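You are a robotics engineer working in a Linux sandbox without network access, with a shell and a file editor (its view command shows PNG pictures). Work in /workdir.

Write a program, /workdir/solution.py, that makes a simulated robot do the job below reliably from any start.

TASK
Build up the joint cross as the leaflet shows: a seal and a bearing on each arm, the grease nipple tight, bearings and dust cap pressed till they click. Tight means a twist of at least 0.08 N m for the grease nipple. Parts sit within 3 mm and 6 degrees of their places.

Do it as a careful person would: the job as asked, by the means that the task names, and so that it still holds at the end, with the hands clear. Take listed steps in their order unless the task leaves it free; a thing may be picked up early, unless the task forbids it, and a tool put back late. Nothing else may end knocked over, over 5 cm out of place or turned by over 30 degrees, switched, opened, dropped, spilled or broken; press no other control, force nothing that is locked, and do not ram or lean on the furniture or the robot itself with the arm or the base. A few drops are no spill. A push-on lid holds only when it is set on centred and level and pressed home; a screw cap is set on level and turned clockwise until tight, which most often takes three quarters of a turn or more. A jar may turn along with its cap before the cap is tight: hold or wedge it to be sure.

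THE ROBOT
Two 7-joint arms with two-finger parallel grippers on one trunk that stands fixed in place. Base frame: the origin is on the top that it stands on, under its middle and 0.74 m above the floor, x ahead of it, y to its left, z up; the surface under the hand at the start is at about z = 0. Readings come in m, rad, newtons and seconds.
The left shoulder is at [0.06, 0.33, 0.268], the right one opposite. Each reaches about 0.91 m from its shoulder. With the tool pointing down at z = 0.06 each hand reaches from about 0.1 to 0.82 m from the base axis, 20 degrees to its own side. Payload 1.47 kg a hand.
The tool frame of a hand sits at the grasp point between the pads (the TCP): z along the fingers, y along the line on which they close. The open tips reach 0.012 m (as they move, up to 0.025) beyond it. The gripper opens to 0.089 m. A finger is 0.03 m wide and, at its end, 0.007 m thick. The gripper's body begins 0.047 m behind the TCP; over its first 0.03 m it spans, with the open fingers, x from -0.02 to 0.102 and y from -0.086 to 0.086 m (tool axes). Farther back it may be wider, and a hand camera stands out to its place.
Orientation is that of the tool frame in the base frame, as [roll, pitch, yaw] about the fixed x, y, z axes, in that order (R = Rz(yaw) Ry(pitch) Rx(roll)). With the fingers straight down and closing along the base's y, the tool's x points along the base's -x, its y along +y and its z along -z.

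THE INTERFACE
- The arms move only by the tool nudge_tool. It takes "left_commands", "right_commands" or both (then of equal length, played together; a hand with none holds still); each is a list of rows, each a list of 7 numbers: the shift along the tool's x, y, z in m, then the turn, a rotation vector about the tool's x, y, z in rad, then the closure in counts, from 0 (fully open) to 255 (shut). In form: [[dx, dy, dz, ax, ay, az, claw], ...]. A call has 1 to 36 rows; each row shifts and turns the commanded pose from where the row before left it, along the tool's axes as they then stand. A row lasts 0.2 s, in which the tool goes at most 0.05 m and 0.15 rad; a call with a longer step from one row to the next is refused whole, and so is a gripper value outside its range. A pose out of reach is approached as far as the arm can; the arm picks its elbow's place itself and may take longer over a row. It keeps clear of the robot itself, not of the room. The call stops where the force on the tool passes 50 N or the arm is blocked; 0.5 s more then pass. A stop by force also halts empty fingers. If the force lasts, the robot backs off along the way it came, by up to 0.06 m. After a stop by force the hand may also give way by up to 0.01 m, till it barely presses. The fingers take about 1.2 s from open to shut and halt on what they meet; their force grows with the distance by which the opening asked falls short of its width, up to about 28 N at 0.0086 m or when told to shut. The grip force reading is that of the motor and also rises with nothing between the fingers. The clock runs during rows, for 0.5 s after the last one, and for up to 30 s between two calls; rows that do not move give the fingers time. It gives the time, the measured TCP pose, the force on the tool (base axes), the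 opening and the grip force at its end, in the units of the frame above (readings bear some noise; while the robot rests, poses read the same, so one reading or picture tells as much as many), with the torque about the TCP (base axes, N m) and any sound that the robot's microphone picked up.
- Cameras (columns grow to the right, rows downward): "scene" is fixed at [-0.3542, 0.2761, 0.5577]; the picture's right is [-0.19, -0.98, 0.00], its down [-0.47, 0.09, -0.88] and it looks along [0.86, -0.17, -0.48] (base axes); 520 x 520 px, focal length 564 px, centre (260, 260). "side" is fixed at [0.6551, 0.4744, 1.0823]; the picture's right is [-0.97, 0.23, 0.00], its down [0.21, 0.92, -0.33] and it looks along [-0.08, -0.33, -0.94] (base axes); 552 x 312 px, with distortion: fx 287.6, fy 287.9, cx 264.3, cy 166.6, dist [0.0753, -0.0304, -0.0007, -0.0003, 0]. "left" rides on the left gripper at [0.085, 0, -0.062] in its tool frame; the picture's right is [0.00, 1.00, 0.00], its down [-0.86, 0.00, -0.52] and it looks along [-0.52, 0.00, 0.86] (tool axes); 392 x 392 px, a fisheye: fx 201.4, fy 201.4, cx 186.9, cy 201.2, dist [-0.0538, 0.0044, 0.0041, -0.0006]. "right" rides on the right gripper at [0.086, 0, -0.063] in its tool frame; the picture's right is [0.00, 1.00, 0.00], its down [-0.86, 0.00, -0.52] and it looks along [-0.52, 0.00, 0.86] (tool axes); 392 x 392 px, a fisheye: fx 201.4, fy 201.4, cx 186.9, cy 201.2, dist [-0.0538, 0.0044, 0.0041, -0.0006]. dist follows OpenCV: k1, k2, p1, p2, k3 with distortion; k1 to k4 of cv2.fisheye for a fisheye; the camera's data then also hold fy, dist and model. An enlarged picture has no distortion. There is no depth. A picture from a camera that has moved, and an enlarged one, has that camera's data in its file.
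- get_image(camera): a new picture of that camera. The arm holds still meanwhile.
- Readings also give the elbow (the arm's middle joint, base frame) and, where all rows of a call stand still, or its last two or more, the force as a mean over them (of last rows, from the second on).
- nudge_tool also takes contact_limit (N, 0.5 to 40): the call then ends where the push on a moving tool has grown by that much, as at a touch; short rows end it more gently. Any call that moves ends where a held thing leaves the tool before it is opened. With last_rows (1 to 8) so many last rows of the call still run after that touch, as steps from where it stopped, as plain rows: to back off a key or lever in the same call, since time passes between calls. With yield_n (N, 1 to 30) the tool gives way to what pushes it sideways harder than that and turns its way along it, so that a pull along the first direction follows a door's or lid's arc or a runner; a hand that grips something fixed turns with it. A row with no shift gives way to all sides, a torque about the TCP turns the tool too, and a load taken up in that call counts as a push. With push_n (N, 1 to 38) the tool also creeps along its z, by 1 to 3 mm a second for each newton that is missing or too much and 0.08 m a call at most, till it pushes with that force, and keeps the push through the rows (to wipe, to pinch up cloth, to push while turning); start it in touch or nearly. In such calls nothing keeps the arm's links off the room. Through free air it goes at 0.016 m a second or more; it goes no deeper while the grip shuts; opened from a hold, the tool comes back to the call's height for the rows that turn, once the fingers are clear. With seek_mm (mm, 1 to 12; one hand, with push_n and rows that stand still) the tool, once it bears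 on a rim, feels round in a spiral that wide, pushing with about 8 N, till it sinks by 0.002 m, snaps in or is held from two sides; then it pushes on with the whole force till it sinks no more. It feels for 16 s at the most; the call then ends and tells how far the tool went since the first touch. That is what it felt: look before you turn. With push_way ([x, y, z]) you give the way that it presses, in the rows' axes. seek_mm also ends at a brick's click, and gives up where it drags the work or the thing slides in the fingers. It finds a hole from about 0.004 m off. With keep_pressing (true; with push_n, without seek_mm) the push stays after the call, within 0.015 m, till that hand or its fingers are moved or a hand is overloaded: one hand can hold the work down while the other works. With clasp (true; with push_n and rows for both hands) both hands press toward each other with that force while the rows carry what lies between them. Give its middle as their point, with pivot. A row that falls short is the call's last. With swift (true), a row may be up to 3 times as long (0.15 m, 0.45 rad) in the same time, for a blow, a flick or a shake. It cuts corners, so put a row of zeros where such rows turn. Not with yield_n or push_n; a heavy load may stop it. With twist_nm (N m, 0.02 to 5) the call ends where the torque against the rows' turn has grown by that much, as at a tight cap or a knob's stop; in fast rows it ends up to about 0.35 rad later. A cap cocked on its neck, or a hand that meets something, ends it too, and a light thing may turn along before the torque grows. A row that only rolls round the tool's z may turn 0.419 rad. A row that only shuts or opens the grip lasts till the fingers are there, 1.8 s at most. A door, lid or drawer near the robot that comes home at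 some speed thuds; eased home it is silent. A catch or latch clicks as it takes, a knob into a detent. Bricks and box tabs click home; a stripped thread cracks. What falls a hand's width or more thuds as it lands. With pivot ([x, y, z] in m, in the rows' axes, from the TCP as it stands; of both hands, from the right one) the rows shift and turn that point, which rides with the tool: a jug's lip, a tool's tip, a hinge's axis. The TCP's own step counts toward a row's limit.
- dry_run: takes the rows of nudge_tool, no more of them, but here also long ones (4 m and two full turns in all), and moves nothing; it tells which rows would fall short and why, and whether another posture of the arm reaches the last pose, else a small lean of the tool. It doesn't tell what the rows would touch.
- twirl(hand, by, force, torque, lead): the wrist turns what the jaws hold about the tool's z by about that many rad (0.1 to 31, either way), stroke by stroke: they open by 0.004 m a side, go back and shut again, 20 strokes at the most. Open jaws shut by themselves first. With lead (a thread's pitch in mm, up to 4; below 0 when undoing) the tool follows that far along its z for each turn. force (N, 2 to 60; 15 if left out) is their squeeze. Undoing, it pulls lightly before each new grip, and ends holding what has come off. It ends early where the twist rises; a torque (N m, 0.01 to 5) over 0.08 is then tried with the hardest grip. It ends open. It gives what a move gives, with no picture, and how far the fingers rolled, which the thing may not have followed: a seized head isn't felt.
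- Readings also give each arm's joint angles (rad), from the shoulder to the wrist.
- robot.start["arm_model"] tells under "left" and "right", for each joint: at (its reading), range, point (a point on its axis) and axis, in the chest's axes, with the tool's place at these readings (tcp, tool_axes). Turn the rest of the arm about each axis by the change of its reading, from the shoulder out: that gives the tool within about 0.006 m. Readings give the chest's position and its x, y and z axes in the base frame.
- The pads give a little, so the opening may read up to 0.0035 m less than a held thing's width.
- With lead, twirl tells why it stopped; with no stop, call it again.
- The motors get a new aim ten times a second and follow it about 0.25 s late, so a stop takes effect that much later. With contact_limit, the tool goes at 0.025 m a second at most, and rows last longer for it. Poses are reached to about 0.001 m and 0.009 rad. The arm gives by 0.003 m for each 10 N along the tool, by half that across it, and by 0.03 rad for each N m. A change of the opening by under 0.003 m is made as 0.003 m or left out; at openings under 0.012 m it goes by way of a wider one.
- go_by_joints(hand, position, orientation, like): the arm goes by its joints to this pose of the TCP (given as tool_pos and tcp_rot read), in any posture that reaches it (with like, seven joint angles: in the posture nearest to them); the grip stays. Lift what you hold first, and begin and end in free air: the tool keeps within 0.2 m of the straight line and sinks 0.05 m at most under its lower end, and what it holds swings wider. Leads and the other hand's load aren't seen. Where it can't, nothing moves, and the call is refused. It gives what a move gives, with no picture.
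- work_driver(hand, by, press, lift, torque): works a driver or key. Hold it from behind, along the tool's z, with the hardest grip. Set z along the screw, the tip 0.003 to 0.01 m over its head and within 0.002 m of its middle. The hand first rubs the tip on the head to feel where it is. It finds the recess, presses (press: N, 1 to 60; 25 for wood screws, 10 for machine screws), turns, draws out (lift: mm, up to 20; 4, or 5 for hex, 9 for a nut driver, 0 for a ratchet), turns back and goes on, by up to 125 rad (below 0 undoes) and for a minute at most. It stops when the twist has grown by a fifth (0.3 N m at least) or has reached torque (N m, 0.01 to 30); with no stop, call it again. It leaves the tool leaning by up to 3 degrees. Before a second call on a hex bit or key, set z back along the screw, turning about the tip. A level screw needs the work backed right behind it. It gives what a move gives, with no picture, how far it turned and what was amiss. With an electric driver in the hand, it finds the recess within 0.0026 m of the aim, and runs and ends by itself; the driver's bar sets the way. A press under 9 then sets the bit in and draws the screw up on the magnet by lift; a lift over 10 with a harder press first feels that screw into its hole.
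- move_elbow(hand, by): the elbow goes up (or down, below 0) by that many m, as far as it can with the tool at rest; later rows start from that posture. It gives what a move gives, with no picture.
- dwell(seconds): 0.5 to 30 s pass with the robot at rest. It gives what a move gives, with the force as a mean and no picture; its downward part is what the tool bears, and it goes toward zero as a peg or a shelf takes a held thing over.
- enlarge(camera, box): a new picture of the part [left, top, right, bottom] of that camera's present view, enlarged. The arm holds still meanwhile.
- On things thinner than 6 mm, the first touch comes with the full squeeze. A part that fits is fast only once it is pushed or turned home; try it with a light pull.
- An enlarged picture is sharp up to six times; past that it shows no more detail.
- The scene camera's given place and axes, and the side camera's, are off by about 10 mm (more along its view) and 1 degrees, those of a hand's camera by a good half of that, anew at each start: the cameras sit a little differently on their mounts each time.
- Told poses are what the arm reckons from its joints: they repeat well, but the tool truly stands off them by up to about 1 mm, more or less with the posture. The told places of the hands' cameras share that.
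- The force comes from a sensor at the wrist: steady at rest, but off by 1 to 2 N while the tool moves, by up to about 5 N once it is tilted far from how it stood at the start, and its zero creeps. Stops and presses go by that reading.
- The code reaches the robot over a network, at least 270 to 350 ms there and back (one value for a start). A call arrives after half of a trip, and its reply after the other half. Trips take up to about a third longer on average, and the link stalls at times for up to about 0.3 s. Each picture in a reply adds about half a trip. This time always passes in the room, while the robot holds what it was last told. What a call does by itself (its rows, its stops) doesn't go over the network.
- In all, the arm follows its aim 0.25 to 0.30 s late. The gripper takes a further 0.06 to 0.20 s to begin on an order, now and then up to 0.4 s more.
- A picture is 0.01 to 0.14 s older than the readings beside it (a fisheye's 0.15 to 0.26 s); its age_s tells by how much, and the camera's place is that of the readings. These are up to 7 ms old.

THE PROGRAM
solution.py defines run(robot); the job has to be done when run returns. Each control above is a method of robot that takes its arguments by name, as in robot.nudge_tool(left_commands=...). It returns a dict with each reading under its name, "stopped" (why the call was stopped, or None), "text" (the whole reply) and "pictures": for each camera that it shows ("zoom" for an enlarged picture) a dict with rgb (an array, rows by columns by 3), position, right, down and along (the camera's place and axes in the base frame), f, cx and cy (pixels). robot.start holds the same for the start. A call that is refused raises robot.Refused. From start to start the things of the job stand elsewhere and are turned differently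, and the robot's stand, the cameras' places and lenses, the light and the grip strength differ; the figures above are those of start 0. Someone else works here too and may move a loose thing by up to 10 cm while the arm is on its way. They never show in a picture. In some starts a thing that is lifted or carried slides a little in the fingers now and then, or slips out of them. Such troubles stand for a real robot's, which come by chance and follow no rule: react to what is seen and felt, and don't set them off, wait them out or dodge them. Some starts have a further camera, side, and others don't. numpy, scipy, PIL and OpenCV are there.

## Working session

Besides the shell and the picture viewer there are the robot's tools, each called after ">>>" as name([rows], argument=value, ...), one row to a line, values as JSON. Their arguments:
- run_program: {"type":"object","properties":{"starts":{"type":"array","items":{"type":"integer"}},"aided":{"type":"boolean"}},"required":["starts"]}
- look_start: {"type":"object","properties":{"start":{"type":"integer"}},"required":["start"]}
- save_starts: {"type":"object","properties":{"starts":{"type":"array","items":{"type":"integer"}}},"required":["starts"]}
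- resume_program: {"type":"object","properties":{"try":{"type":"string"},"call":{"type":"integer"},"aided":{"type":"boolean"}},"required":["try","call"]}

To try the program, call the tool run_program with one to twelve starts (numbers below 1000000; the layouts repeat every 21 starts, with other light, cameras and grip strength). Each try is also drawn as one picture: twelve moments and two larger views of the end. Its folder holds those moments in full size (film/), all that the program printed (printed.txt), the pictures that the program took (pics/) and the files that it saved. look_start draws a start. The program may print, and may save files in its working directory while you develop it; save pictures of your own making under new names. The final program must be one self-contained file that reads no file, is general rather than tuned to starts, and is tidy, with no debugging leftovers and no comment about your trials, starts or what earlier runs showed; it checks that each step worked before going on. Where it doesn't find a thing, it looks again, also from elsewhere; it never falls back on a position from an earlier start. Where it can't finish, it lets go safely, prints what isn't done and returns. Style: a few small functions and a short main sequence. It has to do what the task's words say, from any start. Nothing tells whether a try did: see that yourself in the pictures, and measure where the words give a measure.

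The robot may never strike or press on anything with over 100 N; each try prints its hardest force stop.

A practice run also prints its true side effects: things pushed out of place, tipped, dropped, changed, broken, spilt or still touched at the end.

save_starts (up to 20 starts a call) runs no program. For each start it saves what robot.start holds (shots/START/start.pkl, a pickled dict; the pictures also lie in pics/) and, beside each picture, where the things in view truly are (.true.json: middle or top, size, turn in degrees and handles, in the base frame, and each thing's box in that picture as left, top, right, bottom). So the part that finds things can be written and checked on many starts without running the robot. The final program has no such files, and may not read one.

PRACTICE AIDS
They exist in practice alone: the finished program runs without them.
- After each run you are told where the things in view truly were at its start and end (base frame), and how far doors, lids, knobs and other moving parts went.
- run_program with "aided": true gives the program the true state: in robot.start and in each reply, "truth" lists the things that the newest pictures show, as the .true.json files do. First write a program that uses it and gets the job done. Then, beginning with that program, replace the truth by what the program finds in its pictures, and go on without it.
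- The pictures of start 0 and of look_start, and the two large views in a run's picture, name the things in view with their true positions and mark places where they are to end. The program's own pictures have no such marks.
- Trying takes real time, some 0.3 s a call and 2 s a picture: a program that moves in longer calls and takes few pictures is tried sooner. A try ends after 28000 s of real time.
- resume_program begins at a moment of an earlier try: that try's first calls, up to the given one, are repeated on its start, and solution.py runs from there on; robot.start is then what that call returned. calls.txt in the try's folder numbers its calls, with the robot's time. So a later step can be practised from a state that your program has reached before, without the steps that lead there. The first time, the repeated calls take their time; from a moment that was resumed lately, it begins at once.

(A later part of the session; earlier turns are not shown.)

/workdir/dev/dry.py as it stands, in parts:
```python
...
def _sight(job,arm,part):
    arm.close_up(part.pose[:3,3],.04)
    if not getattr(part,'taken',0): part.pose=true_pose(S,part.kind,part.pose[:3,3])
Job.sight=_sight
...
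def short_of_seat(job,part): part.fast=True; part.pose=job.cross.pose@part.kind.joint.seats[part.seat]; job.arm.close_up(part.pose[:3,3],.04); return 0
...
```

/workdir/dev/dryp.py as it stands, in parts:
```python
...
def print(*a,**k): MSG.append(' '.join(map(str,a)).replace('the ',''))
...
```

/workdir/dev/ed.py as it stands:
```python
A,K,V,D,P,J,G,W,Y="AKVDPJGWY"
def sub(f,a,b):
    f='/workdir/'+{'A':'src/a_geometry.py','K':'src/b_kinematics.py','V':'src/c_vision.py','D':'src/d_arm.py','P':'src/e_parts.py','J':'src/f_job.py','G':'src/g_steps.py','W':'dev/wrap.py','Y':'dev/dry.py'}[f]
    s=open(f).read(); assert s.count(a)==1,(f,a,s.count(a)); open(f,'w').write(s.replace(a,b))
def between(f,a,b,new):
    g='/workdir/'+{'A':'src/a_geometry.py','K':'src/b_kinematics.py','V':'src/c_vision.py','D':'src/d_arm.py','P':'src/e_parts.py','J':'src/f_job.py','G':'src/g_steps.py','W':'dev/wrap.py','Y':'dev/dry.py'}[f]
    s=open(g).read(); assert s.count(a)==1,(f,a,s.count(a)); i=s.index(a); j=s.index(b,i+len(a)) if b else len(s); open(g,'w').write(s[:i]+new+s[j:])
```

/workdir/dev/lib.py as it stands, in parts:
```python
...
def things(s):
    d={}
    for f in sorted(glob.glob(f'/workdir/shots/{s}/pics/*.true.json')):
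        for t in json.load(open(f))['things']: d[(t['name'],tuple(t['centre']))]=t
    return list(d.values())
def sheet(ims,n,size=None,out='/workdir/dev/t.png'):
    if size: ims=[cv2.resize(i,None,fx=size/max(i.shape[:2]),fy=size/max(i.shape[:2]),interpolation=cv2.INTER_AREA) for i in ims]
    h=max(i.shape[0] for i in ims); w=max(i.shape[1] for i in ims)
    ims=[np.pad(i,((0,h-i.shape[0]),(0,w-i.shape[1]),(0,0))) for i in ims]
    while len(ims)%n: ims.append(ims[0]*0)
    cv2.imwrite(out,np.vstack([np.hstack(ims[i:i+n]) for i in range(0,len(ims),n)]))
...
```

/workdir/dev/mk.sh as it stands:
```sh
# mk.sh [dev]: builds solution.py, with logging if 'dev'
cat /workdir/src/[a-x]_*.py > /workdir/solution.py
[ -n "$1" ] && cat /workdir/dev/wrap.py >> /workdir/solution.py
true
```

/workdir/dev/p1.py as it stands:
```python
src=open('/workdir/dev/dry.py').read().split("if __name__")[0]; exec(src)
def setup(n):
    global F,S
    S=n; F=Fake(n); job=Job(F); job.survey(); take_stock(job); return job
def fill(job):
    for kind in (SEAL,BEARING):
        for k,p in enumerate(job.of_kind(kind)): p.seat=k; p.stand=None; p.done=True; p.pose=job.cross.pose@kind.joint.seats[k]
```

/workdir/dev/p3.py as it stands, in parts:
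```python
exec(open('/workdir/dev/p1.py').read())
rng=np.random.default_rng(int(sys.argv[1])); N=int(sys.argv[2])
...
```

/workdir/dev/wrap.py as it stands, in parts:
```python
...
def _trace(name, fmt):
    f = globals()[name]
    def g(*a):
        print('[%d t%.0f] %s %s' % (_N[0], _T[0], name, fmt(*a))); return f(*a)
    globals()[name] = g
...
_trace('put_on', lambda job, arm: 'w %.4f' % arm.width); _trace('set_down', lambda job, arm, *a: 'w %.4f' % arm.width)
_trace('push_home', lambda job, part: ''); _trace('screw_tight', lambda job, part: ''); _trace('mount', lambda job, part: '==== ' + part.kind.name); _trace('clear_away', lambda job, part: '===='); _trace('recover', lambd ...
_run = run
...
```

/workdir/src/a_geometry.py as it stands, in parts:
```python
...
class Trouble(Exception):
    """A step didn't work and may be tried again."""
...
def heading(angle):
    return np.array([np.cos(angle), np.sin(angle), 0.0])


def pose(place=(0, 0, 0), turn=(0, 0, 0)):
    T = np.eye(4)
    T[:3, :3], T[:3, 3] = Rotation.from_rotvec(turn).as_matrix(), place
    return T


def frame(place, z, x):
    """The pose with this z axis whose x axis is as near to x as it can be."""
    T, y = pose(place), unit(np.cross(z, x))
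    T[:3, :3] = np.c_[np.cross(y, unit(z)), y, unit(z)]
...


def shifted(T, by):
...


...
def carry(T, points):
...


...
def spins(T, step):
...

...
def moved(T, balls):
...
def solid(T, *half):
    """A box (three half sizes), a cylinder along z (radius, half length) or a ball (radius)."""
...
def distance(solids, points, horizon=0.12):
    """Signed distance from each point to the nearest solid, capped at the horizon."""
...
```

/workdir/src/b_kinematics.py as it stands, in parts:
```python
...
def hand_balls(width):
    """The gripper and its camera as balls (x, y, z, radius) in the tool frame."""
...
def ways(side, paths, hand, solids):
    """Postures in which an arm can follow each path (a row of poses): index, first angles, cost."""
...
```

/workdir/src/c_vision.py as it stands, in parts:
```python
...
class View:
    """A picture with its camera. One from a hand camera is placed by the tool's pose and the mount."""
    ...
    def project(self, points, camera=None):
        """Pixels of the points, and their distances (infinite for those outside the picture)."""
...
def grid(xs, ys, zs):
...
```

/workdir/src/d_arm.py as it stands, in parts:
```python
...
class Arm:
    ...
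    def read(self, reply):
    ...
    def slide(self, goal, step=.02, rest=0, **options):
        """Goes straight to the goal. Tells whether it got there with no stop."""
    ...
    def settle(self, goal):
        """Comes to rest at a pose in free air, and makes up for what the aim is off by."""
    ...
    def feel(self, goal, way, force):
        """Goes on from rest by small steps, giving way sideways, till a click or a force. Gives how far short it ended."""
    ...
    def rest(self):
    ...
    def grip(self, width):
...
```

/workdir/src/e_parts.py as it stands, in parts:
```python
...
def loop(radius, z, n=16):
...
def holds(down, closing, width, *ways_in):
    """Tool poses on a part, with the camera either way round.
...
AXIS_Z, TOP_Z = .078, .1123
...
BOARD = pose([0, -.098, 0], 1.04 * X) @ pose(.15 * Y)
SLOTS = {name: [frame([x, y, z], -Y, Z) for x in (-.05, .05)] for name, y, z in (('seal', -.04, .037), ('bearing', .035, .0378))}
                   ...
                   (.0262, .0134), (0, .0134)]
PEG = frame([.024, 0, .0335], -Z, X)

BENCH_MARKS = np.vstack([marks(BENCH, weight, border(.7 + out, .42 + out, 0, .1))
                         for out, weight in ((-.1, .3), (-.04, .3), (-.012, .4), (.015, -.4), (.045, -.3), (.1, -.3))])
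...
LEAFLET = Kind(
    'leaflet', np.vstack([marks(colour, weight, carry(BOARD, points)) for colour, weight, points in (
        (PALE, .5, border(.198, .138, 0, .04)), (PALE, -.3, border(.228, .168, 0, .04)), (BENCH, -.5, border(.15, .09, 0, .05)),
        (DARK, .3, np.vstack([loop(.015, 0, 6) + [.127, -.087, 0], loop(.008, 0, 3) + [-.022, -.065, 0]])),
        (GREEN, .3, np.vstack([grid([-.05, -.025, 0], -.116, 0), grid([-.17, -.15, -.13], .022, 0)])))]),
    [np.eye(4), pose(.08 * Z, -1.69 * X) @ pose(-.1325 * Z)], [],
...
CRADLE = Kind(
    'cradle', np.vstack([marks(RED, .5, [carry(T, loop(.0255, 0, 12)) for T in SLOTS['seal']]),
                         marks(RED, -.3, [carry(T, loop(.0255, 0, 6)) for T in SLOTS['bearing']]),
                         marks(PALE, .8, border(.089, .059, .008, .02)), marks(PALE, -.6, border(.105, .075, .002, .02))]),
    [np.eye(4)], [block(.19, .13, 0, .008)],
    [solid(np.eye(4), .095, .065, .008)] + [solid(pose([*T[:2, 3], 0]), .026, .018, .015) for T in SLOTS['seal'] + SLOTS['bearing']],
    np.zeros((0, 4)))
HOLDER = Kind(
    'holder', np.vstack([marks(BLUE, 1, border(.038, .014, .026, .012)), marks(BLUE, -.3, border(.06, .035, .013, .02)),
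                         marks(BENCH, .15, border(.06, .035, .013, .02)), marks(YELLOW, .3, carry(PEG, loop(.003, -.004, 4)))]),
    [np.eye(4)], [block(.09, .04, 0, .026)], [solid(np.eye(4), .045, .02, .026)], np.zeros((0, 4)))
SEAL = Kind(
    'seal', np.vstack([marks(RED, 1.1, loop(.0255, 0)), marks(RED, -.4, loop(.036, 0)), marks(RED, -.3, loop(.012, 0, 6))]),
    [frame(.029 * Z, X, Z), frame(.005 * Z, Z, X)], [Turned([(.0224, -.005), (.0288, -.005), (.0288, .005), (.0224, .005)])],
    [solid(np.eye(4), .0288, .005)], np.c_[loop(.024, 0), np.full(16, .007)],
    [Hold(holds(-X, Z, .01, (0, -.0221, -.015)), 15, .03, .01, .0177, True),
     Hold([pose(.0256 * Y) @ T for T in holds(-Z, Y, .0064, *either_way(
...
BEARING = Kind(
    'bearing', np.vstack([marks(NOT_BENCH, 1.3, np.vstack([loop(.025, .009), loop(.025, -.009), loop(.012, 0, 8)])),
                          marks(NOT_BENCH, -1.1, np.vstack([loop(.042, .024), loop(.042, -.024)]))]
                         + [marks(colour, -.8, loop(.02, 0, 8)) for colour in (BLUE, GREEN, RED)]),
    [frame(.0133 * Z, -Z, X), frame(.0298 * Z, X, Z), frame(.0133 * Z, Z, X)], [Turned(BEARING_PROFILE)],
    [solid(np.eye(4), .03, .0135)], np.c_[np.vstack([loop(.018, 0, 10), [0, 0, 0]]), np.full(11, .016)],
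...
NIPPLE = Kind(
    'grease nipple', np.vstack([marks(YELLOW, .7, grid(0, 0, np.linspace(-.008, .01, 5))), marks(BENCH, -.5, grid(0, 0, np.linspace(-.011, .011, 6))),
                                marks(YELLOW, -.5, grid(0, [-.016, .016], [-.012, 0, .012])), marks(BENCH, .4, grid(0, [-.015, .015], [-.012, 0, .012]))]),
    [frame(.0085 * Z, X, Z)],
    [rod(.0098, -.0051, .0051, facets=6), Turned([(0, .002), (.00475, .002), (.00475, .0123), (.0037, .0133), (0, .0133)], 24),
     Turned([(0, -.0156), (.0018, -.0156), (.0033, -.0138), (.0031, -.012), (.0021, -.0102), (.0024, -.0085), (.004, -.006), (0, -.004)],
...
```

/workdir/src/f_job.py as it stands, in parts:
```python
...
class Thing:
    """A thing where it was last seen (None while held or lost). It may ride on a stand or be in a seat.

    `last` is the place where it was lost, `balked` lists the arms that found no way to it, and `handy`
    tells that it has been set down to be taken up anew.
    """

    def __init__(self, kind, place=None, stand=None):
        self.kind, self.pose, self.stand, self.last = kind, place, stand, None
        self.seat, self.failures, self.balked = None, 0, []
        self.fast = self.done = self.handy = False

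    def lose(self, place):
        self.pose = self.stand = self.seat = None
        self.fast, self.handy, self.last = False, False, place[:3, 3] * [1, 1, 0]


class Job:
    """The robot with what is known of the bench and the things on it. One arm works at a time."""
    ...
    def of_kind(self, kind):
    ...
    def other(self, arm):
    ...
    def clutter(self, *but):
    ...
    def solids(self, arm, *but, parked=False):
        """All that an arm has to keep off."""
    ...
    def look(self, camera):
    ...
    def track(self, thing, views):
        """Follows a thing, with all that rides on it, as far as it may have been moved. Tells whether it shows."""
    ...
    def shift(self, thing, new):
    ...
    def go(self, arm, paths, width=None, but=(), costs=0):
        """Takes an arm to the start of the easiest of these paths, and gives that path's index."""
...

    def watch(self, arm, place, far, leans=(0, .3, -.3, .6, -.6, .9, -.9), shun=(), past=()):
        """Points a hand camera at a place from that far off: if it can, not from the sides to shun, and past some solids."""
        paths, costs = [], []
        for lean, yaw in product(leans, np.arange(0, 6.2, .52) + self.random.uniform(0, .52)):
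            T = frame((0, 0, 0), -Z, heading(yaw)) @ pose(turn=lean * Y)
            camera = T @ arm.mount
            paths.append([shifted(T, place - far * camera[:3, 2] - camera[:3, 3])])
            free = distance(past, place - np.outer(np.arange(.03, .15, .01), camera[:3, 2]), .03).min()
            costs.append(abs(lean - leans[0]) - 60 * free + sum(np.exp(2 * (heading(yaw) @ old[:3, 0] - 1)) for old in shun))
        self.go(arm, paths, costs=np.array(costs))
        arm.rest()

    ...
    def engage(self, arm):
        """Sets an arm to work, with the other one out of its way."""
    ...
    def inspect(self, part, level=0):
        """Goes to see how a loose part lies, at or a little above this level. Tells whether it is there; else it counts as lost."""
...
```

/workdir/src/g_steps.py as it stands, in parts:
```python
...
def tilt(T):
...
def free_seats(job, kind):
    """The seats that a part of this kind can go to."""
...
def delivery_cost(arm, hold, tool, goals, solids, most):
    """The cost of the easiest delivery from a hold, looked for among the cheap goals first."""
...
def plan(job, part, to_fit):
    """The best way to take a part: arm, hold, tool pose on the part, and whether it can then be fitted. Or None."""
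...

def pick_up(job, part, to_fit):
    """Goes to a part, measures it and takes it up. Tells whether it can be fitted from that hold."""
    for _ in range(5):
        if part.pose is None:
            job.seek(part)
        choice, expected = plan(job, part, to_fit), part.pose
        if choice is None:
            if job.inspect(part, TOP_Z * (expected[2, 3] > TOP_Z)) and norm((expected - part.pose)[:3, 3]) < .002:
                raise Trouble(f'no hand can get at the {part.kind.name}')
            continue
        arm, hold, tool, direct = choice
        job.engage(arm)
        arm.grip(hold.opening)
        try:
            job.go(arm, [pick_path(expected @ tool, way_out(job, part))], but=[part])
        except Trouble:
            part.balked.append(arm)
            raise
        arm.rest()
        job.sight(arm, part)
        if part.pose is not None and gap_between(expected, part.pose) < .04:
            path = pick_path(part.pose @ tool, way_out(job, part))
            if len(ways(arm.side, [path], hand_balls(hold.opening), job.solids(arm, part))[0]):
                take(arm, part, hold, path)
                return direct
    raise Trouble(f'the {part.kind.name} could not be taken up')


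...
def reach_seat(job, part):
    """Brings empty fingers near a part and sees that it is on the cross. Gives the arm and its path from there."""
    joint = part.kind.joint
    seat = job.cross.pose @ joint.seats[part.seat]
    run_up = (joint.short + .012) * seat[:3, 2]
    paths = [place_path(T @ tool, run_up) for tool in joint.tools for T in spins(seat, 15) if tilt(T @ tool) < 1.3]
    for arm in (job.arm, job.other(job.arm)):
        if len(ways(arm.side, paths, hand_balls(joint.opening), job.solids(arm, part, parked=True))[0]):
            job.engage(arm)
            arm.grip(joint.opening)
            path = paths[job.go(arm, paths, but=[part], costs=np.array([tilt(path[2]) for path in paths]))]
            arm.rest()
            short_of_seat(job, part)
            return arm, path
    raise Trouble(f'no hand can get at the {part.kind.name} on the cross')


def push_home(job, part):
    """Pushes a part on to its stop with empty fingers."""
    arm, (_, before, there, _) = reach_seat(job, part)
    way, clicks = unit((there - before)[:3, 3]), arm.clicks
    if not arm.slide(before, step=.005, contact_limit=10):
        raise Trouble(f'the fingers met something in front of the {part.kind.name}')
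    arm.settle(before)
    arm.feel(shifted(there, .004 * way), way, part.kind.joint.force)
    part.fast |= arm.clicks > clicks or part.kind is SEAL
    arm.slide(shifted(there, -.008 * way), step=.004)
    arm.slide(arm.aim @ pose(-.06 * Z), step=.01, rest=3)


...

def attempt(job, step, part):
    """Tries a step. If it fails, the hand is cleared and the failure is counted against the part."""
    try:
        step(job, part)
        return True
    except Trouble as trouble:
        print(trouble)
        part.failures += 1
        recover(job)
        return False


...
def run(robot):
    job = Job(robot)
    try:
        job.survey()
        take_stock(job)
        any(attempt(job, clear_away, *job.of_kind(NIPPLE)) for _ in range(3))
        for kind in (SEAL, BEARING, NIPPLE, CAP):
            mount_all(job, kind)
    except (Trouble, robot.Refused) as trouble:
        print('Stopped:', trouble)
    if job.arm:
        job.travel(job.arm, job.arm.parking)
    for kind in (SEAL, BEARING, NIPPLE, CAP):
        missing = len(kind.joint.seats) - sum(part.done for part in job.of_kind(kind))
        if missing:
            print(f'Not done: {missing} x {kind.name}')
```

```bash
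cd /workdir && export OMP_NUM_THREADS=1 && cat > dev/p2.py <<'E'
exec(open('/workdir/dev/p1.py').read())
job=setup(1); print('cross',job.cross.pose[:3,3],'leaf',job.things[0].pose[:3,3],job.things[0].pose[:3,0],[(c.pose[:3,3],c.pose[:3,1]) for c in job.of_kind(CRADLE)])
n=job.of_kind(NIPPLE)[0]; n.pose=None
for k,p in enumerate(job.of_kind(SEAL)): p.seat=k; p.stand=None; p.done=True; p.pose=job.cross.pose@SEAL.joint.seats[k]
cr=min(job.of_kind(CRADLE),key=lambda c:c.pose[0,3]); T0=cr.pose.copy()
for d in (0,.03,.045,.06,.08,.1):
    job.shift(cr,T0@pose(-d*Y)); out=[]
    for b in job.of_kind(BEARING):
        if b.stand is cr:
            c=plan(job,b,True); out.append(c and (c[0].side,[h is c[1] for h in BEARING.holds].index(True),c[3],round(np.degrees(tilt(b.pose@c[2])))))
    print(d,out,flush=True)
b=job.of_kind(BEARING)[0]; hold=BEARING.holds[0]
for g in free_seats(job,BEARING):
    print(g.seat,g.pose[:3,3],[[round(float(delivery_cost(a,hold,t,[g],job.solids(a,b,parked=True),99)),1) for t in hold.tools[:14:2]] for a in job.arms])
E
python3 dev/p2.py
```

```text
cross [0.2747 0.0464 0.    ] leaf [ 0.3994 -0.0482  0.0958] [ 0.0402 -0.9992  0.    ] [(array([ 0.7601, -0.0591,  0.    ]), array([-0.1051, -0.9945,  0.    ])), (array([0.496 , 0.1532, 0.    ]), array([-0.0958, -0.9954,  0.    ]))]
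0 [None, None]
0.03 [None, None]
0.045 [None, ('left', 0, False, 68)]
0.06 [None, ('left', 0, False, 67)]
0.08 [('left', 0, True, 37), ('left', 0, True, 53)]
0.1 [('left', 0, True, 0), ('left', 0, False, 27)]
0 [0.2243 0.095  0.078 ] [[0.0, 0.3, inf, inf, inf, inf, inf], [0.0, 0.5, inf, inf, inf, inf, inf]]
1 [ 0.2261 -0.004   0.078 ] [[0.3, 1.0, inf, inf, inf, inf, inf], [0.0, 0.3, inf, inf, inf, inf, inf]]
2 [ 0.3251 -0.0022  0.078 ] [[inf, 1.4, inf, inf, inf, inf, inf], [0.5, 1.9, inf, inf, inf, inf, inf]]
3 [0.3233 0.0968 0.078 ] [[0.6, inf, inf, inf, inf, inf, inf], [1.4, 2.1, inf, 1.4, inf, inf, inf]]
```

```bash
cd /workdir && export OMP_NUM_THREADS=1 && sed -n 1,140p src/c_vision.py
```

```text
# ---------------------------------------------------------------- seeing

MOUNT = frame([.0855, 0, -.0625], [-.5175, 0, .8557], Y)
BENCH, NOT_BENCH, BLUE, GREEN, RED, YELLOW, PALE, DARK = range(8)


def ramp(value, width):
    return np.clip(.5 + value / width, 0, 1)


class View:
    """A picture with its camera. One from a hand camera is placed by the tool's pose and the mount."""

    def __init__(self, picture, arm=None):
        self.data, self.arm = picture, arm
        self.light = cv2.GaussianBlur(picture['rgb'].astype('f4'), (0, 0), .7) + 10
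        self.size = np.array(self.light.shape[1::-1])
        self.depth, self.classes, self.fingers = np.full(self.light.shape[:2], 9, 'f4'), None, []
        if arm:
            self.tool, tip, side = arm.pose, tip_reach(arm.width), arm.width / 2
            self.fingers = placed(arm.pose, [solid(pose([0, s * (side + .0065), tip - .04]), .016, .007, .041) for s in (1, -1)])
            if picture.get('model') == 'fisheye':
                self.depth[int(.82 * self.size[1]):] = 0

    def camera(self):
        return self.tool @ self.arm.mount if self.arm else frame(self.data['position'], self.data['along'], self.data['right'])

    def project(self, points, camera=None):
        """Pixels of the points, and their distances (infinite for those outside the picture)."""
        data, camera = self.data, self.camera() if camera is None else camera
        v = (points - camera[:3, 3]) @ camera[:3, :3]
        off = np.maximum(np.hypot(v[..., 0], v[..., 1]), 1e-9)
        angle, k = np.arctan2(off, v[..., 2]), data.get('dist', (0, 0))
        r = angle if data.get('model') == 'fisheye' else np.tan(np.minimum(angle, 1.1))
        pixels = v[..., :2] * (data['f'] * r * (1 + k[0] * r ** 2 + k[1] * r ** 4) / off)[..., None] + [data['cx'] - .5, data['cy'] - .5]
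        inside = (angle < 1.0) & ((pixels > 2) & (pixels < self.size - 3)).all(-1)
        return pixels, np.where(inside, np.hypot(off, v[..., 2]), np.inf)

    def hide(self, balls):
        """Marks what lies behind these balls (x, y, z, radius) as unseen."""
        middles, radii = balls[:, :3], balls[:, 3]
        far = norm(middles - self.camera()[:3, 3], axis=1)
        ahead = (middles - self.camera()[:3, 3]) @ self.camera()[:3, 2] > .3 * far
        for pixel, d, r in zip(self.project(middles[ahead])[0], far[ahead], radii[ahead]):
            if d > 1.2 * r:
                cover = np.full_like(self.depth, 9)
                cv2.circle(cover, pixel.astype(int).tolist(), int(self.data['f'] * np.arcsin(r / d)) + 2, d - r, -1)
                np.minimum(self.depth, cover, out=self.depth)

    def without(self, balls):
        self.colours()
        view = copy(self)
        view.depth = self.depth.copy()
        view.hide(balls)
        return view

    def tinted(self, colour):
        """This view with no other edges than those of one colour."""
        view = copy(self)
        view.light = 100 + 100 * cv2.GaussianBlur(self.colours()[..., [colour] * 3], (0, 0), 1.5)
        return view

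    def colours(self):
        """How much each pixel is of each colour class, judged against the bench's own blue."""
        if self.classes is None:
            r, g, b = np.moveaxis(np.log(self.light), -1, 0)
            tint = np.dstack([r - g, b - g, g])
            bluish = tint[(b - r > .09) & (g - r > .05) & (b - g > -.03) & (g > 4.3)]
            bench = np.median(bluish, 0) if len(bluish) > 500 else [-.16, .1, 4.9]
            u, v, light = np.moveaxis(tint - np.float32(bench), -1, 0)
            plain = ramp(.11 - np.hypot(u, v), .07) * ramp(light + .6, .3)
            self.classes = np.dstack([
                plain, 1 - plain, ramp(v - u - .22, .2) * ramp(v - .08, .1), ramp(-u - v - .25, .2) * ramp(.08 - u, .1),
                ramp(u + .45 * v - .28, .2), ramp(-v - .62, .2) * ramp(.28 - u - .45 * v, .2) * ramp(u - .1, .1),
                ramp(u - .1, .08) * ramp(light + .1, .3), ramp(-light - .5, .4)])
        return self.classes

    def edges(self, reach):
        """How plainly an edge runs within so many pixels of each pixel, for each of eight directions."""
        dx, dy = (cv2.Sobel(np.log(self.light), -1, *order, scale=1 / 8) for order in ((1, 0), (0, 1)))
        slopes = np.dstack([norm(dx * np.sin(angle) - dy * np.cos(angle), axis=2) for angle in np.arange(8) * np.pi / 8])
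        plain = np.clip((slopes - 2 * np.roll(slopes, 4, 2) - .015) / .06, 0, 1).astype('f4')
        near = cv2.dilate(plain, cv2.getStructuringElement(cv2.MORPH_ELLIPSE, (2 * int(reach) + 1,) * 2))
        return cv2.GaussianBlur(near, (0, 0), reach / 2)


def marks(colour, weight, points):
    """Points of a thing at which a colour is expected (or, with a weight below 0, is not)."""
    points = np.reshape(points, (-1, 3))
    return np.c_[points, np.full(len(points), colour), np.full(len(points), weight / len(points))]


def grid(xs, ys, zs):
    return np.array(list(product(*map(np.atleast_1d, (xs, ys, zs)))), float)


def disc(middle, radius, step):
    span = np.arange(-radius, radius + step / 2, step)
    places = grid(span, span, 0)
    return places[norm(places, axis=1) < radius + step / 2] + middle


def likeness(views, pattern, poses):
    """How well the views show a pattern of marks at each pose: at most the sum of its good weights."""
    points, colour = carry(poses, pattern[:, :3]), pattern[:, 3].astype(int)
    total, seen = 0, .3
    for view in views:
        pixels, far = view.project(points)
        column, row = np.moveaxis(np.clip(pixels + .5, 0, view.size - 1).astype(int), -1, 0)
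        weight = (far < view.depth[row, column]) * np.minimum(1 / far ** 2, 12)
        total, seen = total + weight * view.colours()[row, column, colour], seen + weight
    return total / seen @ pattern[:, 4]


def search(views, pattern, places, step, turns=24, rest=np.eye(4)):
    """The pose on the bench, near one of the places, at which the pattern fits best, and its likeness."""
    def poses(tried):
        T = np.tile(np.eye(4), (len(tried), 1, 1))
        T[:, :3, :3], T[:, :2, 3] = Rotation.from_rotvec(tried[:, 2:] * Z).as_matrix(), tried[:, :2]
        return T @ rest

    def scores(tried):
        parts = np.array_split(tried, len(tried) * len(pattern) // 100000 + 1)
        return np.concatenate([likeness(views, pattern, poses(part)) for part in parts])

    if not len(places):
        return rest, -1
    random, spread = np.random.default_rng(0), np.array([step, step, 2 * np.pi / turns])
    best = np.c_[np.repeat(np.array(places)[:, :2], turns, 0), np.tile(np.arange(turns) * spread[2], len(places))]
    for shrink, keep in ((.4, 150), (.3, 80), (.2, 40), (.15, 20), (.1, 10), (.06, 5), (.04, 3), (.02, 1)):
        best = best[np.argsort(-scores(best))[:keep]]
        n = 6 + 400 // keep
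        tried = best[:, None] + random.normal(size=(len(best), n, 3)) * spread * shrink * (np.arange(n) > 0)[:, None]
        best = tried[np.arange(len(best)), scores(tried.reshape(-1, 3)).reshape(-1, n).argmax(1)]
    return poses(best)[0], scores(best)[0]


class Turned:
```

```bash
cd /workdir && export OMP_NUM_THREADS=1 && python3 - <<'E'
exec(open('dev/ed.py').read())
sub(P,"""for T in SLOTS['seal'] + SLOTS['bearing']],
    np.zeros((0, 4)))""","""for T in SLOTS['seal'] + SLOTS['bearing']],
    np.c_[loop(1, .008, 4) * [.085, .05, 1], np.zeros(4)])""")
sub(P,"[solid(np.eye(4), .045, .02, .026)], np.zeros((0, 4)))","[solid(np.eye(4), .045, .02, .026)], np.array([[-.035, 0, .026, 0]]))")
sub(P,"PEG = frame([.024, 0, .0335], -Z, X)\n","PEG = frame([.024, 0, .0335], -Z, X)\nSHUT_TIPS = holds(-Z, Y, 0, (0, -.001, -.015), (.3, -.001, 0), (.6, -.001, 0), (.9, -.001, 0))\n")
sub(J,"""    `last` is the place where it was lost, `balked` lists the arms that found no way to it, and `handy`
    tells that it has been set down to be taken up anew.
""","""    `last` is the place where it was lost, `home` the one that it has been drawn away from. `balked` lists
    the arms that found no way to it, and `handy` tells that it has been set down to be taken up anew.
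""")
sub(J,"self.kind, self.pose, self.stand, self.last = kind, place, stand, None","self.kind, self.pose, self.stand, self.last, self.home = kind, place, stand, None, None")
sub(J,"""    def watch(self, arm, place""","""    def approach(self, thing, paths, width, costs):
        \"\"\"Takes whichever empty hand can follow one of these paths at a thing to its start. Gives the arm and the path.\"\"\"
        for arm in (self.arm, self.other(self.arm)):
            if len(ways(arm.side, paths, hand_balls(width), self.solids(arm, thing, parked=True))[0]):
                self.engage(arm)
                arm.grip(width)
                path = paths[self.go(arm, paths, but=[thing], costs=np.array(costs))]
                arm.rest()
                return arm, path
        raise Trouble(f'no hand can get at the {thing.kind.name}')

    def watch(self, arm, place""")
between(G,"    for arm in (job.arm, job.other(job.arm)):\n        if len(ways(arm.side, paths, hand_balls(joint.opening)","\n\ndef push_home","""    arm, path = job.approach(part, paths, joint.opening, [tilt(path[2]) for path in paths])
    short_of_seat(job, part)
    return arm, path
""")
sub(G,"""def pick_up(job, part, to_fit):""",'''def drag(job, thing, shifts):
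    """Slides a thing along the bench under the shut finger tips, by one of these shifts, and sees where it went."""
    balls, paths, costs = moved(thing.pose, thing.kind.balls), [], []
    tops = balls[:, :3] + balls[:, 3:] * Z
    for rank, shift in enumerate(shifts):
        ahead, aside, up = carry(inv(frame(thing.pose[:3, 3], Z, shift)), tops).T
        drawback = 40 * np.abs(aside) - 10 * ahead + 300 * (up.max() - up)
        for k in np.argsort(drawback)[:2]:
            for T in (S @ tips for S in spins(pose(tops[k]), 30) for tips in SHUT_TIPS):
                paths.append([T @ pose(-.07 * Z), T @ pose(-.012 * Z), T, shifted(T, shift), shifted(T, shift) @ pose(-.06 * Z)])
                costs.append(.3 * rank + drawback[k] + tilt(T))
    arm, (_, near, start, end, _) = job.approach(thing, paths, 0, costs)
    if not arm.slide(near, step=.005, contact_limit=10):
        raise Trouble(f'the fingers met something on their way to the {thing.kind.name}')
    arm.settle(shifted(start, .003 * Z))
    arm.feel(shifted(start, -.007 * Z), -Z, 2.5 if thing.kind.holds else 12)
    arm.slide(shifted(arm.aim, (end - start)[:3, 3]), step=.004, contact_limit=20)
    job.shift(thing, shifted(thing.pose, (arm.pose - start)[:3, 3] * [1, 1, 0]))
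    arm.slide(shifted(arm.pose, .008 * Z), step=.004)
    arm.slide(arm.aim @ pose(-.06 * Z), step=.01, rest=3)
    if thing.kind.holds:
        return job.inspect(thing)
    job.watch(arm, thing.pose[:3, 3], .3, past=job.clutter(thing))
    return job.track(thing, [job.look(arm.side)])


def draw_out(job, thing):
    """Slides a part that no hand can take, or the stand that it rides on, to where there is more room."""
    def room(shift):
        gaps = (distance(solids, balls[:, :3] + np.linspace(0 * Z, shift, 9)[:, None]) - balls[:, 3]).min(1)
        return gaps[-1] + 10 * min(gaps.min() - min(gaps[0], .005), 0)

    load = [each for each in job.things if thing in (each, each.stand)]
    balls, solids = np.vstack([moved(each.pose, each.kind.balls) for each in load]), job.solids(job.arm, *load, parked=True)
    if thing.kind.holds:
        return drag(job, thing, sorted(loop(.05, 0, 16), key=room)[:-6:-2])
    thing.home = thing.pose[:3, 3] if thing.home is None else thing.home
    drag(job, thing, [max(loop(.09, 0, 4) @ thing.pose[:3, :3].T, key=room)])


def pick_up(job, part, to_fit):''')
sub(G,"""            if job.inspect(part, TOP_Z * (expected[2, 3] > TOP_Z)) and norm((expected - part.pose)[:3, 3]) < .002:
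                raise Trouble(f'no hand can get at the {part.kind.name}')
            continue
""","""            if part.stand or job.inspect(part, TOP_Z * (expected[2, 3] > TOP_Z)) and norm((expected - part.pose)[:3, 3]) < .002:
                draw_out(job, part.stand or part)
            continue
""")
sub(G,"""def attempt(job, step, part):""",'''def push_back(job, stand):
    """Slides a stand that has been drawn out back to where it stood."""
    for _ in range(3):
        if stand.home is not None and norm(stand.home - stand.pose[:3, 3]) > .025:
            drag(job, stand, [.9 * (stand.home - stand.pose[:3, 3])])


def attempt(job, step, part):''')
sub(G,"""        print('Stopped:', trouble)
""","""        print('Stopped:', trouble)
    for stand in job.of_kind(CRADLE) + job.of_kind(HOLDER):
        any(attempt(job, push_back, stand) for _ in range(3))
""")
sub(W,"_trace('push_home'","_trace('drag', lambda job, thing, shifts: '%s at %s by %s' % (thing.kind.name, thing.pose[:3, 3], shifts[0])); _trace('push_home'")
E
timeout 500 python3 dev/dry.py 1 2>&1 | uniq -c | cut -c1-300; sh dev/mk.sh dev
```

```text
     13 no hand can get at the cradle
      1 Stopped: the bearing could not be fitted
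      1 Not done: 2 x bearing
      1 Not done: 1 x grease nipple
      1 Not done: 1 x dust cap
      1 1 t27 calls 374 low 0.015 Rg2/5>5 Ls1/29>29 Ls0/15>0 Ls1/29>29 Ls0/15>0 Ls0/15>15 Ls0/30>30 Lb0/15>0 Rb0/30>0
```

```bash
cd /workdir && export OMP_NUM_THREADS=1 && cat > dev/p2.py <<'E'
exec(open('/workdir/dev/p1.py').read())
job=setup(1)
for k,p in enumerate(job.of_kind(SEAL)): p.seat=k; p.stand=None; p.done=True; p.pose=job.cross.pose@SEAL.joint.seats[k]
cr=min(job.of_kind(CRADLE),key=lambda c:c.pose[0,3])
def ap(job,thing,paths,w,costs):
    P=np.array(paths); print(len(P),P[0,2,:3,3],(P[0,3]-P[0,2])[:3,3]); hb=hand_balls(0); m=carry(P,hb[:,:3])
    for lab,sol in (('all',job.clutter(thing)),):
        g=(np.minimum(distance(sol,m,.05),m[...,2])-hb[:,3]).min(2); o=np.argsort(-g[:,:2].min(1))[:4]; print(g[o],P[o,2,:3,2])
    raise Trouble('x')
Job.approach=ap
try: draw_out(job,cr)
except Trouble: pass
E
python3 dev/p2.py
```

```text
192 [0.4913 0.1036 0.0334] [-0.0086 -0.0896  0.    ]
[[ 0.004   0.004   0.004  -0.0459 -0.0268]
 [ 0.004   0.004   0.0037 -0.0342 -0.0249]
 [ 0.004   0.004   0.004  -0.0226  0.0023]
 [ 0.004   0.004   0.004  -0.0307 -0.0223]] [[-0.     -0.2955 -0.9553]
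 [-0.6784 -0.3917 -0.6216]
 [-0.     -0.7833 -0.6216]
 [-0.3917 -0.6784 -0.6216]]
```

```bash
cd /workdir && export OMP_NUM_THREADS=1 && python3 - <<'E'
exec(open('dev/ed.py').read())
sub(G,"""        gaps = (distance(solids, balls[:, :3] + np.linspace(0 * Z, shift, 9)[:, None]) - balls[:, 3]).min(1)
        return gaps[-1] + 10 * min(gaps.min() - min(gaps[0], .005), 0)
""","""        along, above = ((distance(solids, balls[:, :3] + np.linspace(start, end, 12)[:, None]) - balls[:, 3]).min(1)
                        for start, end in ((0 * Z, shift), (shift, shift + .16 * Z)))
        return above.min() + 10 * min(along.min() - min(along[0], .005), 0)
""")
E
python3 dev/p2.py; timeout 500 python3 dev/dry.py 1 2>&1 | uniq -c | cut -c1-300; sh dev/mk.sh dev
```

```text
192 [0.4913 0.1036 0.0334] [-0.0086 -0.0896  0.    ]
[[ 0.004   0.004   0.004  -0.0459 -0.0268]
 [ 0.004   0.004   0.0037 -0.0342 -0.0249]
 [ 0.004   0.004   0.004  -0.0226  0.0023]
 [ 0.004   0.004   0.004  -0.0307 -0.0223]] [[-0.     -0.2955 -0.9553]
 [-0.6784 -0.3917 -0.6216]
 [-0.     -0.7833 -0.6216]
 [-0.3917 -0.6784 -0.6216]]
     13 no hand can get at the cradle
      1 Stopped: the bearing could not be fitted
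      1 Not done: 2 x bearing
      1 Not done: 1 x grease nipple
      1 Not done: 1 x dust cap
      1 1 t25 calls 374 low 0.015 Rg2/5>5 Ls1/29>29 Ls0/15>0 Ls1/29>29 Ls0/15>0 Ls0/15>15 Ls0/30>30 Lb0/15>0 Rb0/30>0
```

```bash
cd /workdir && export OMP_NUM_THREADS=1 && cat > dev/p4.py <<'E'
exec(open('/workdir/dev/p1.py').read())
job=setup(1)
for k,p in enumerate(job.of_kind(SEAL)): p.seat=k; p.stand=None; p.done=True; p.pose=job.cross.pose@SEAL.joint.seats[k]
thing=min(job.of_kind(CRADLE),key=lambda c:c.pose[0,3])
load = [each for each in job.things if thing in (each, each.stand)]
balls, solids = np.vstack([moved(each.pose, each.kind.balls) for each in load]), job.solids(job.arm, *load, parked=True)
print(job.bench[:3,3],job.bench[:3,1],len(load))
for shift in loop(.09, 0, 4) @ thing.pose[:3, :3].T:
    along, above = ((distance(solids, balls[:, :3] + np.linspace(start, end, 12)[:, None]) - balls[:, 3]).min(1) for start, end in ((0 * Z, shift), (shift, shift + .16 * Z)))
    print(shift,(1000*along).round(),(1000*above).round())
E
python3 dev/p4.py
```

```text
[ 0.538 -0.036  0.   ] [ 0.0005 -1.      0.    ] 3
[-0.0896  0.0086  0.    ] [ -2.   3.   1.  -7. -15. -21. -22. -21. -21. -21. -16.  -8.] [ -8.  -6.  -4.  -3.  -1.  -6. -17. -23. -22. -20. -20.  -9.]
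[-0.0086 -0.0896  0.    ] [-2. -1. -0.  0.  1.  2.  2.  3.  4.  4.  5.  5.] [  5.  -6. -18. -23. -23. -20. -20. -15. -24. -22. -22. -22.]
[ 0.0896 -0.0086  0.    ] [ -2.  -7. -12. -16. -21. -23. -20. -24. -23. -23. -21. -23.] [-23. -17. -19. -21. -24. -21. -19.  -7.  -3.   8.  20.  31.]
[0.0086 0.0896 0.    ] [-2. -2. -3. -4. -4. -5. -6. -6. -6. -1.  6. 14.] [14. 12. 12. 12. 13. 14. 17. 22. 22. 24. 27. 29.]
```

```bash
cd /workdir && export OMP_NUM_THREADS=1 && cat > dev/p4.py <<'E'
exec(open('/workdir/dev/lib.py').read())
T=pose([.531,-.037,0],np.radians(-86)*Z)@LEAFLET.rests[1]
B=T@BOARD
print('board corners',carry(B,grid([-.21,.21],[-.15,.15],0)),'flap',carry(T,grid([-.21,.21],[-.0965,.0965],0)))
c=frame([.547,.116,.0378],heading(np.radians(174-90)),Z)
rim=carry(c,np.vstack([loop(.03,z,72) for z in (-.0134,.0134)]))
print(np.sort(np.abs(carry(inv(B),rim)[:,2]))[:2])
s=load(22); v=View(s['pictures']['scene']); ims=[]
for n in (22,43):
  s=load(n)
  for k in s['pictures']:
    v=View(s['pictures'][k]); p,f=v.project(np.array([.52,.16,.06]))
    if np.isfinite(f) and k in('scene','left'):
        h=int(v.data['f']*.17/f); im=cv2.getRectSubPix(v.data['rgb'][:,:,::-1].copy(),(2*h,2*h),tuple(map(float,p))); ims.append(cv2.resize(im,(400,400),interpolation=cv2.INTER_CUBIC))
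sheet(ims,4)
E
python3 dev/p4.py
```

```text
board corners [[ 0.3967  0.1641  0.1931]
 [ 0.635   0.1808  0.0115]
 [ 0.426  -0.2549  0.1931]
 [ 0.6643 -0.2382  0.0115]] flap [[ 0.3966  0.1641  0.1916]
 [ 0.3737  0.1625 -0.0001]
 [ 0.4259 -0.2549  0.1916]
 [ 0.403  -0.2565 -0.0001]]
[0.0037 0.0037]
```

View /workdir/dev/t.png

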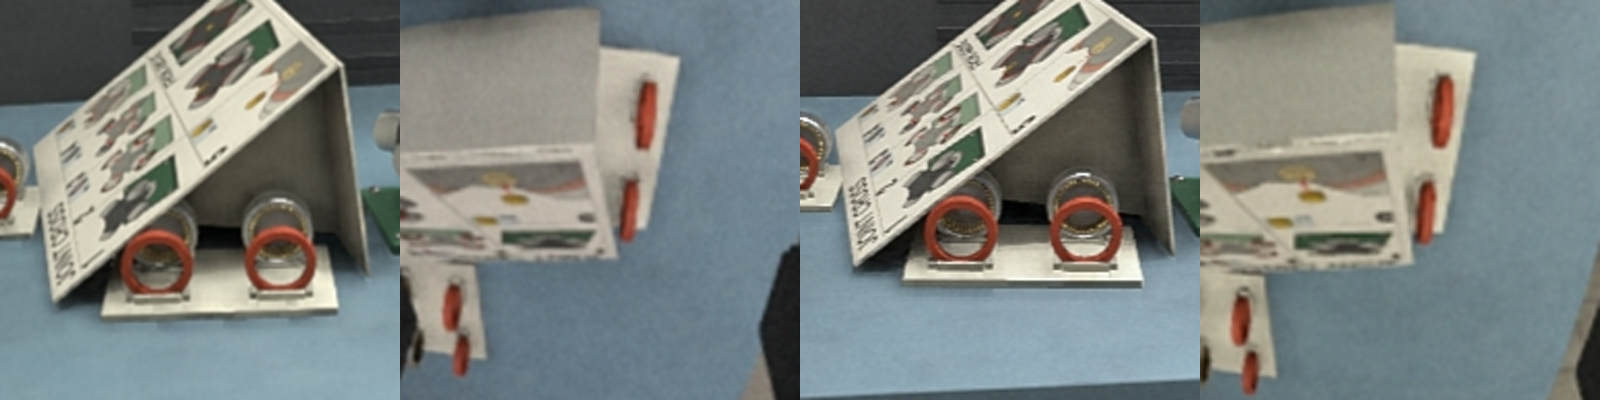

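```bash
cd /workdir && export OMP_NUM_THREADS=1 && python3 - <<'E'
exec(open('dev/ed.py').read())
sub(G,"[max(loop(.09, 0, 4) @ thing.pose[:3, :3].T, key=room)]","[max(loop(.095, 0, 24), key=room)]")
E
timeout 500 python3 dev/dry.py 1 2>&1 | uniq -c | cut -c1-300; python3 dev/p2.py | head -1; sh dev/mk.sh dev
```

```text
      4 the bearing could not be taken up
      9 no hand can get at the cradle
      1 Stopped: the bearing could not be fitted
      3 no hand can get at the cradle
      1 Not done: 2 x bearing
      1 Not done: 1 x grease nipple
      1 Not done: 1 x dust cap
      1 1 t44 calls 605 low 0.031 Rg2/5>5 Ls1/29>29 Ls0/15>0 Ls1/29>29 Ls0/15>0 Ls0/15>15 Ls0/30>30 Lb0/15>0 Rb0/30>0
192 [0.5008 0.2031 0.0334] [-0.0246  0.0918  0.    ]
```

```bash
cd /workdir && export OMP_NUM_THREADS=1 && python3 - <<'E'
exec(open('dev/ed.py').read())
sub(Y,"if not getattr(part,'taken',0):","if not getattr(part,'taken',0) and not (part.stand and part.stand.home is not None):")
E
timeout 500 python3 dev/dry.py 1 2>&1 | uniq -c | cut -c1-300
```

```text
      1 1 t31 calls 541 low 0.030 Rg2/5>5 Ls1/29>29 Ls0/15>0 Ls1/29>29 Ls0/15>0 Ls0/15>15 Ls0/30>30 Rb0/30>0 Lb0/15>0 Lb0/27>27 Rb0/30>30 Rg0/5 OUT OUT OUT>84 OUT twirl14 Rd0/0>0
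```

>>> run_program(starts=[22,62], aided=true)

```text
start 22: the program ran to its end; ended at 1504 s after 792 calls; force stops 0; side effects: none; picture: runs/029_start22/film.png
truly, at the start (base frame, m): red seal middle [0.555, 0.19, 0.037], turned 174.0 degrees; red seal middle [0.456, 0.201, 0.037], turned 174.0 degrees; red seal middle [0.806, -0.019, 0.037], turned 175.0 degrees; red seal middle [0.706, -0.01, 0.037], turned 175.0 degrees; needle bearing middle [0.547, 0.116, 0.038], turned 174.0 degrees; needle bearing middle [0.448, 0.127, 0.038], turned 174.0 degrees; needle bearing middle [0.799, -0.094, 0.038], turned 175.0 degrees; needle bearing middle [0.7, -0.085, 0.038], turned 175.0 degrees; grease nipple middle [0.18, 0.023, 0.009], turned 39.0 degrees; yellow dust cap middle [0.047, 0.11, 0.034], turned -67.0 degrees; leaflet middle [0.531, -0.037, 0.08], turned -86.0 degrees; bearing cradle middle [0.501, 0.156, 0.008], turned 174.0 degrees; nipple holder middle [0.069, 0.119, 0.017], turned -157.0 degrees
truly, at the end (base frame, m): red seal middle [0.25, 0.256, 0.005], turned -124.0 degrees; red seal middle [0.234, 0.081, 0.077], turned 45.0 degrees; red seal middle [0.306, 0.009, 0.077], turned -135.0 degrees; red seal middle [0.234, 0.009, 0.077], turned 135.0 degrees; needle bearing middle [0.547, 0.116, 0.038], turned 174.0 degrees; needle bearing middle [0.448, 0.127, 0.038], turned 174.0 degrees; needle bearing middle [0.799, -0.094, 0.038], turned 175.0 degrees; needle bearing middle [0.7, -0.085, 0.038], turned 175.0 degrees; grease nipple middle [0.119, 0.07, 0.009], turned 48.0 degrees; yellow dust cap middle [0.047, 0.11, 0.034], turned -67.0 degrees

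start 62: the program ran to its end; ended at 968 s after 483 calls; force stops 0; side effects: none; picture: runs/029_start62/film.png
truly, at the start (base frame, m): red seal middle [0.166, 0.202, 0.037], turned -94.0 degrees; red seal middle [0.16, 0.102, 0.037], turned -94.0 degrees; red seal middle [0.251, 0.46, 0.037], turned -89.0 degrees; red seal middle [0.254, 0.36, 0.037], turned -89.0 degrees; needle bearing middle [0.241, 0.197, 0.038], turned -94.0 degrees; needle bearing middle [0.235, 0.097, 0.038], turned -94.0 degrees; needle bearing middle [0.326, 0.462, 0.038], turned -89.0 degrees; needle bearing middle [0.329, 0.362, 0.038], turned -89.0 degrees; grease nipple middle [0.111, -0.232, 0.009], turned -120.0 degrees; yellow dust cap middle [0.246, -0.274, 0.034], turned -7.0 degrees; leaflet middle [0.523, 0.187, 0.133], turned -82.0 degrees; bearing cradle middle [0.293, 0.411, 0.008], turned -89.0 degrees; bearing cradle middle [0.203, 0.149, 0.008], turned -94.0 degrees
truly, at the end (base frame, m): red seal middle [0.241, -0.116, 0.077], turned -135.0 degrees; red seal middle [0.241, -0.044, 0.078], turned -45.0 degrees; red seal middle [0.169, -0.044, 0.078], turned 45.0 degrees; red seal middle [0.169, -0.116, 0.077], turned 135.0 degrees; needle bearing middle [0.255, -0.13, 0.078], turned -135.0 degrees; needle bearing middle [0.255, -0.03, 0.078], turned -45.0 degrees; needle bearing middle [0.155, -0.03, 0.078], turned 45.0 degrees; needle bearing middle [0.155, -0.13, 0.078], turned 135.0 degrees; grease nipple middle [0.205, -0.08, 0.119], turned -23.0 degrees; yellow dust cap middle [0.205, -0.08, 0.131], turned -45.0 degrees; gripper finger middle [0.168, -0.905, 0.015], turned 8.0 degrees; gripper finger middle [0.176, -0.84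, 0.015], turned 16.0 degrees; gripper finger middle [0.16, -0.97, 0.015], turned 0.0 degrees
```

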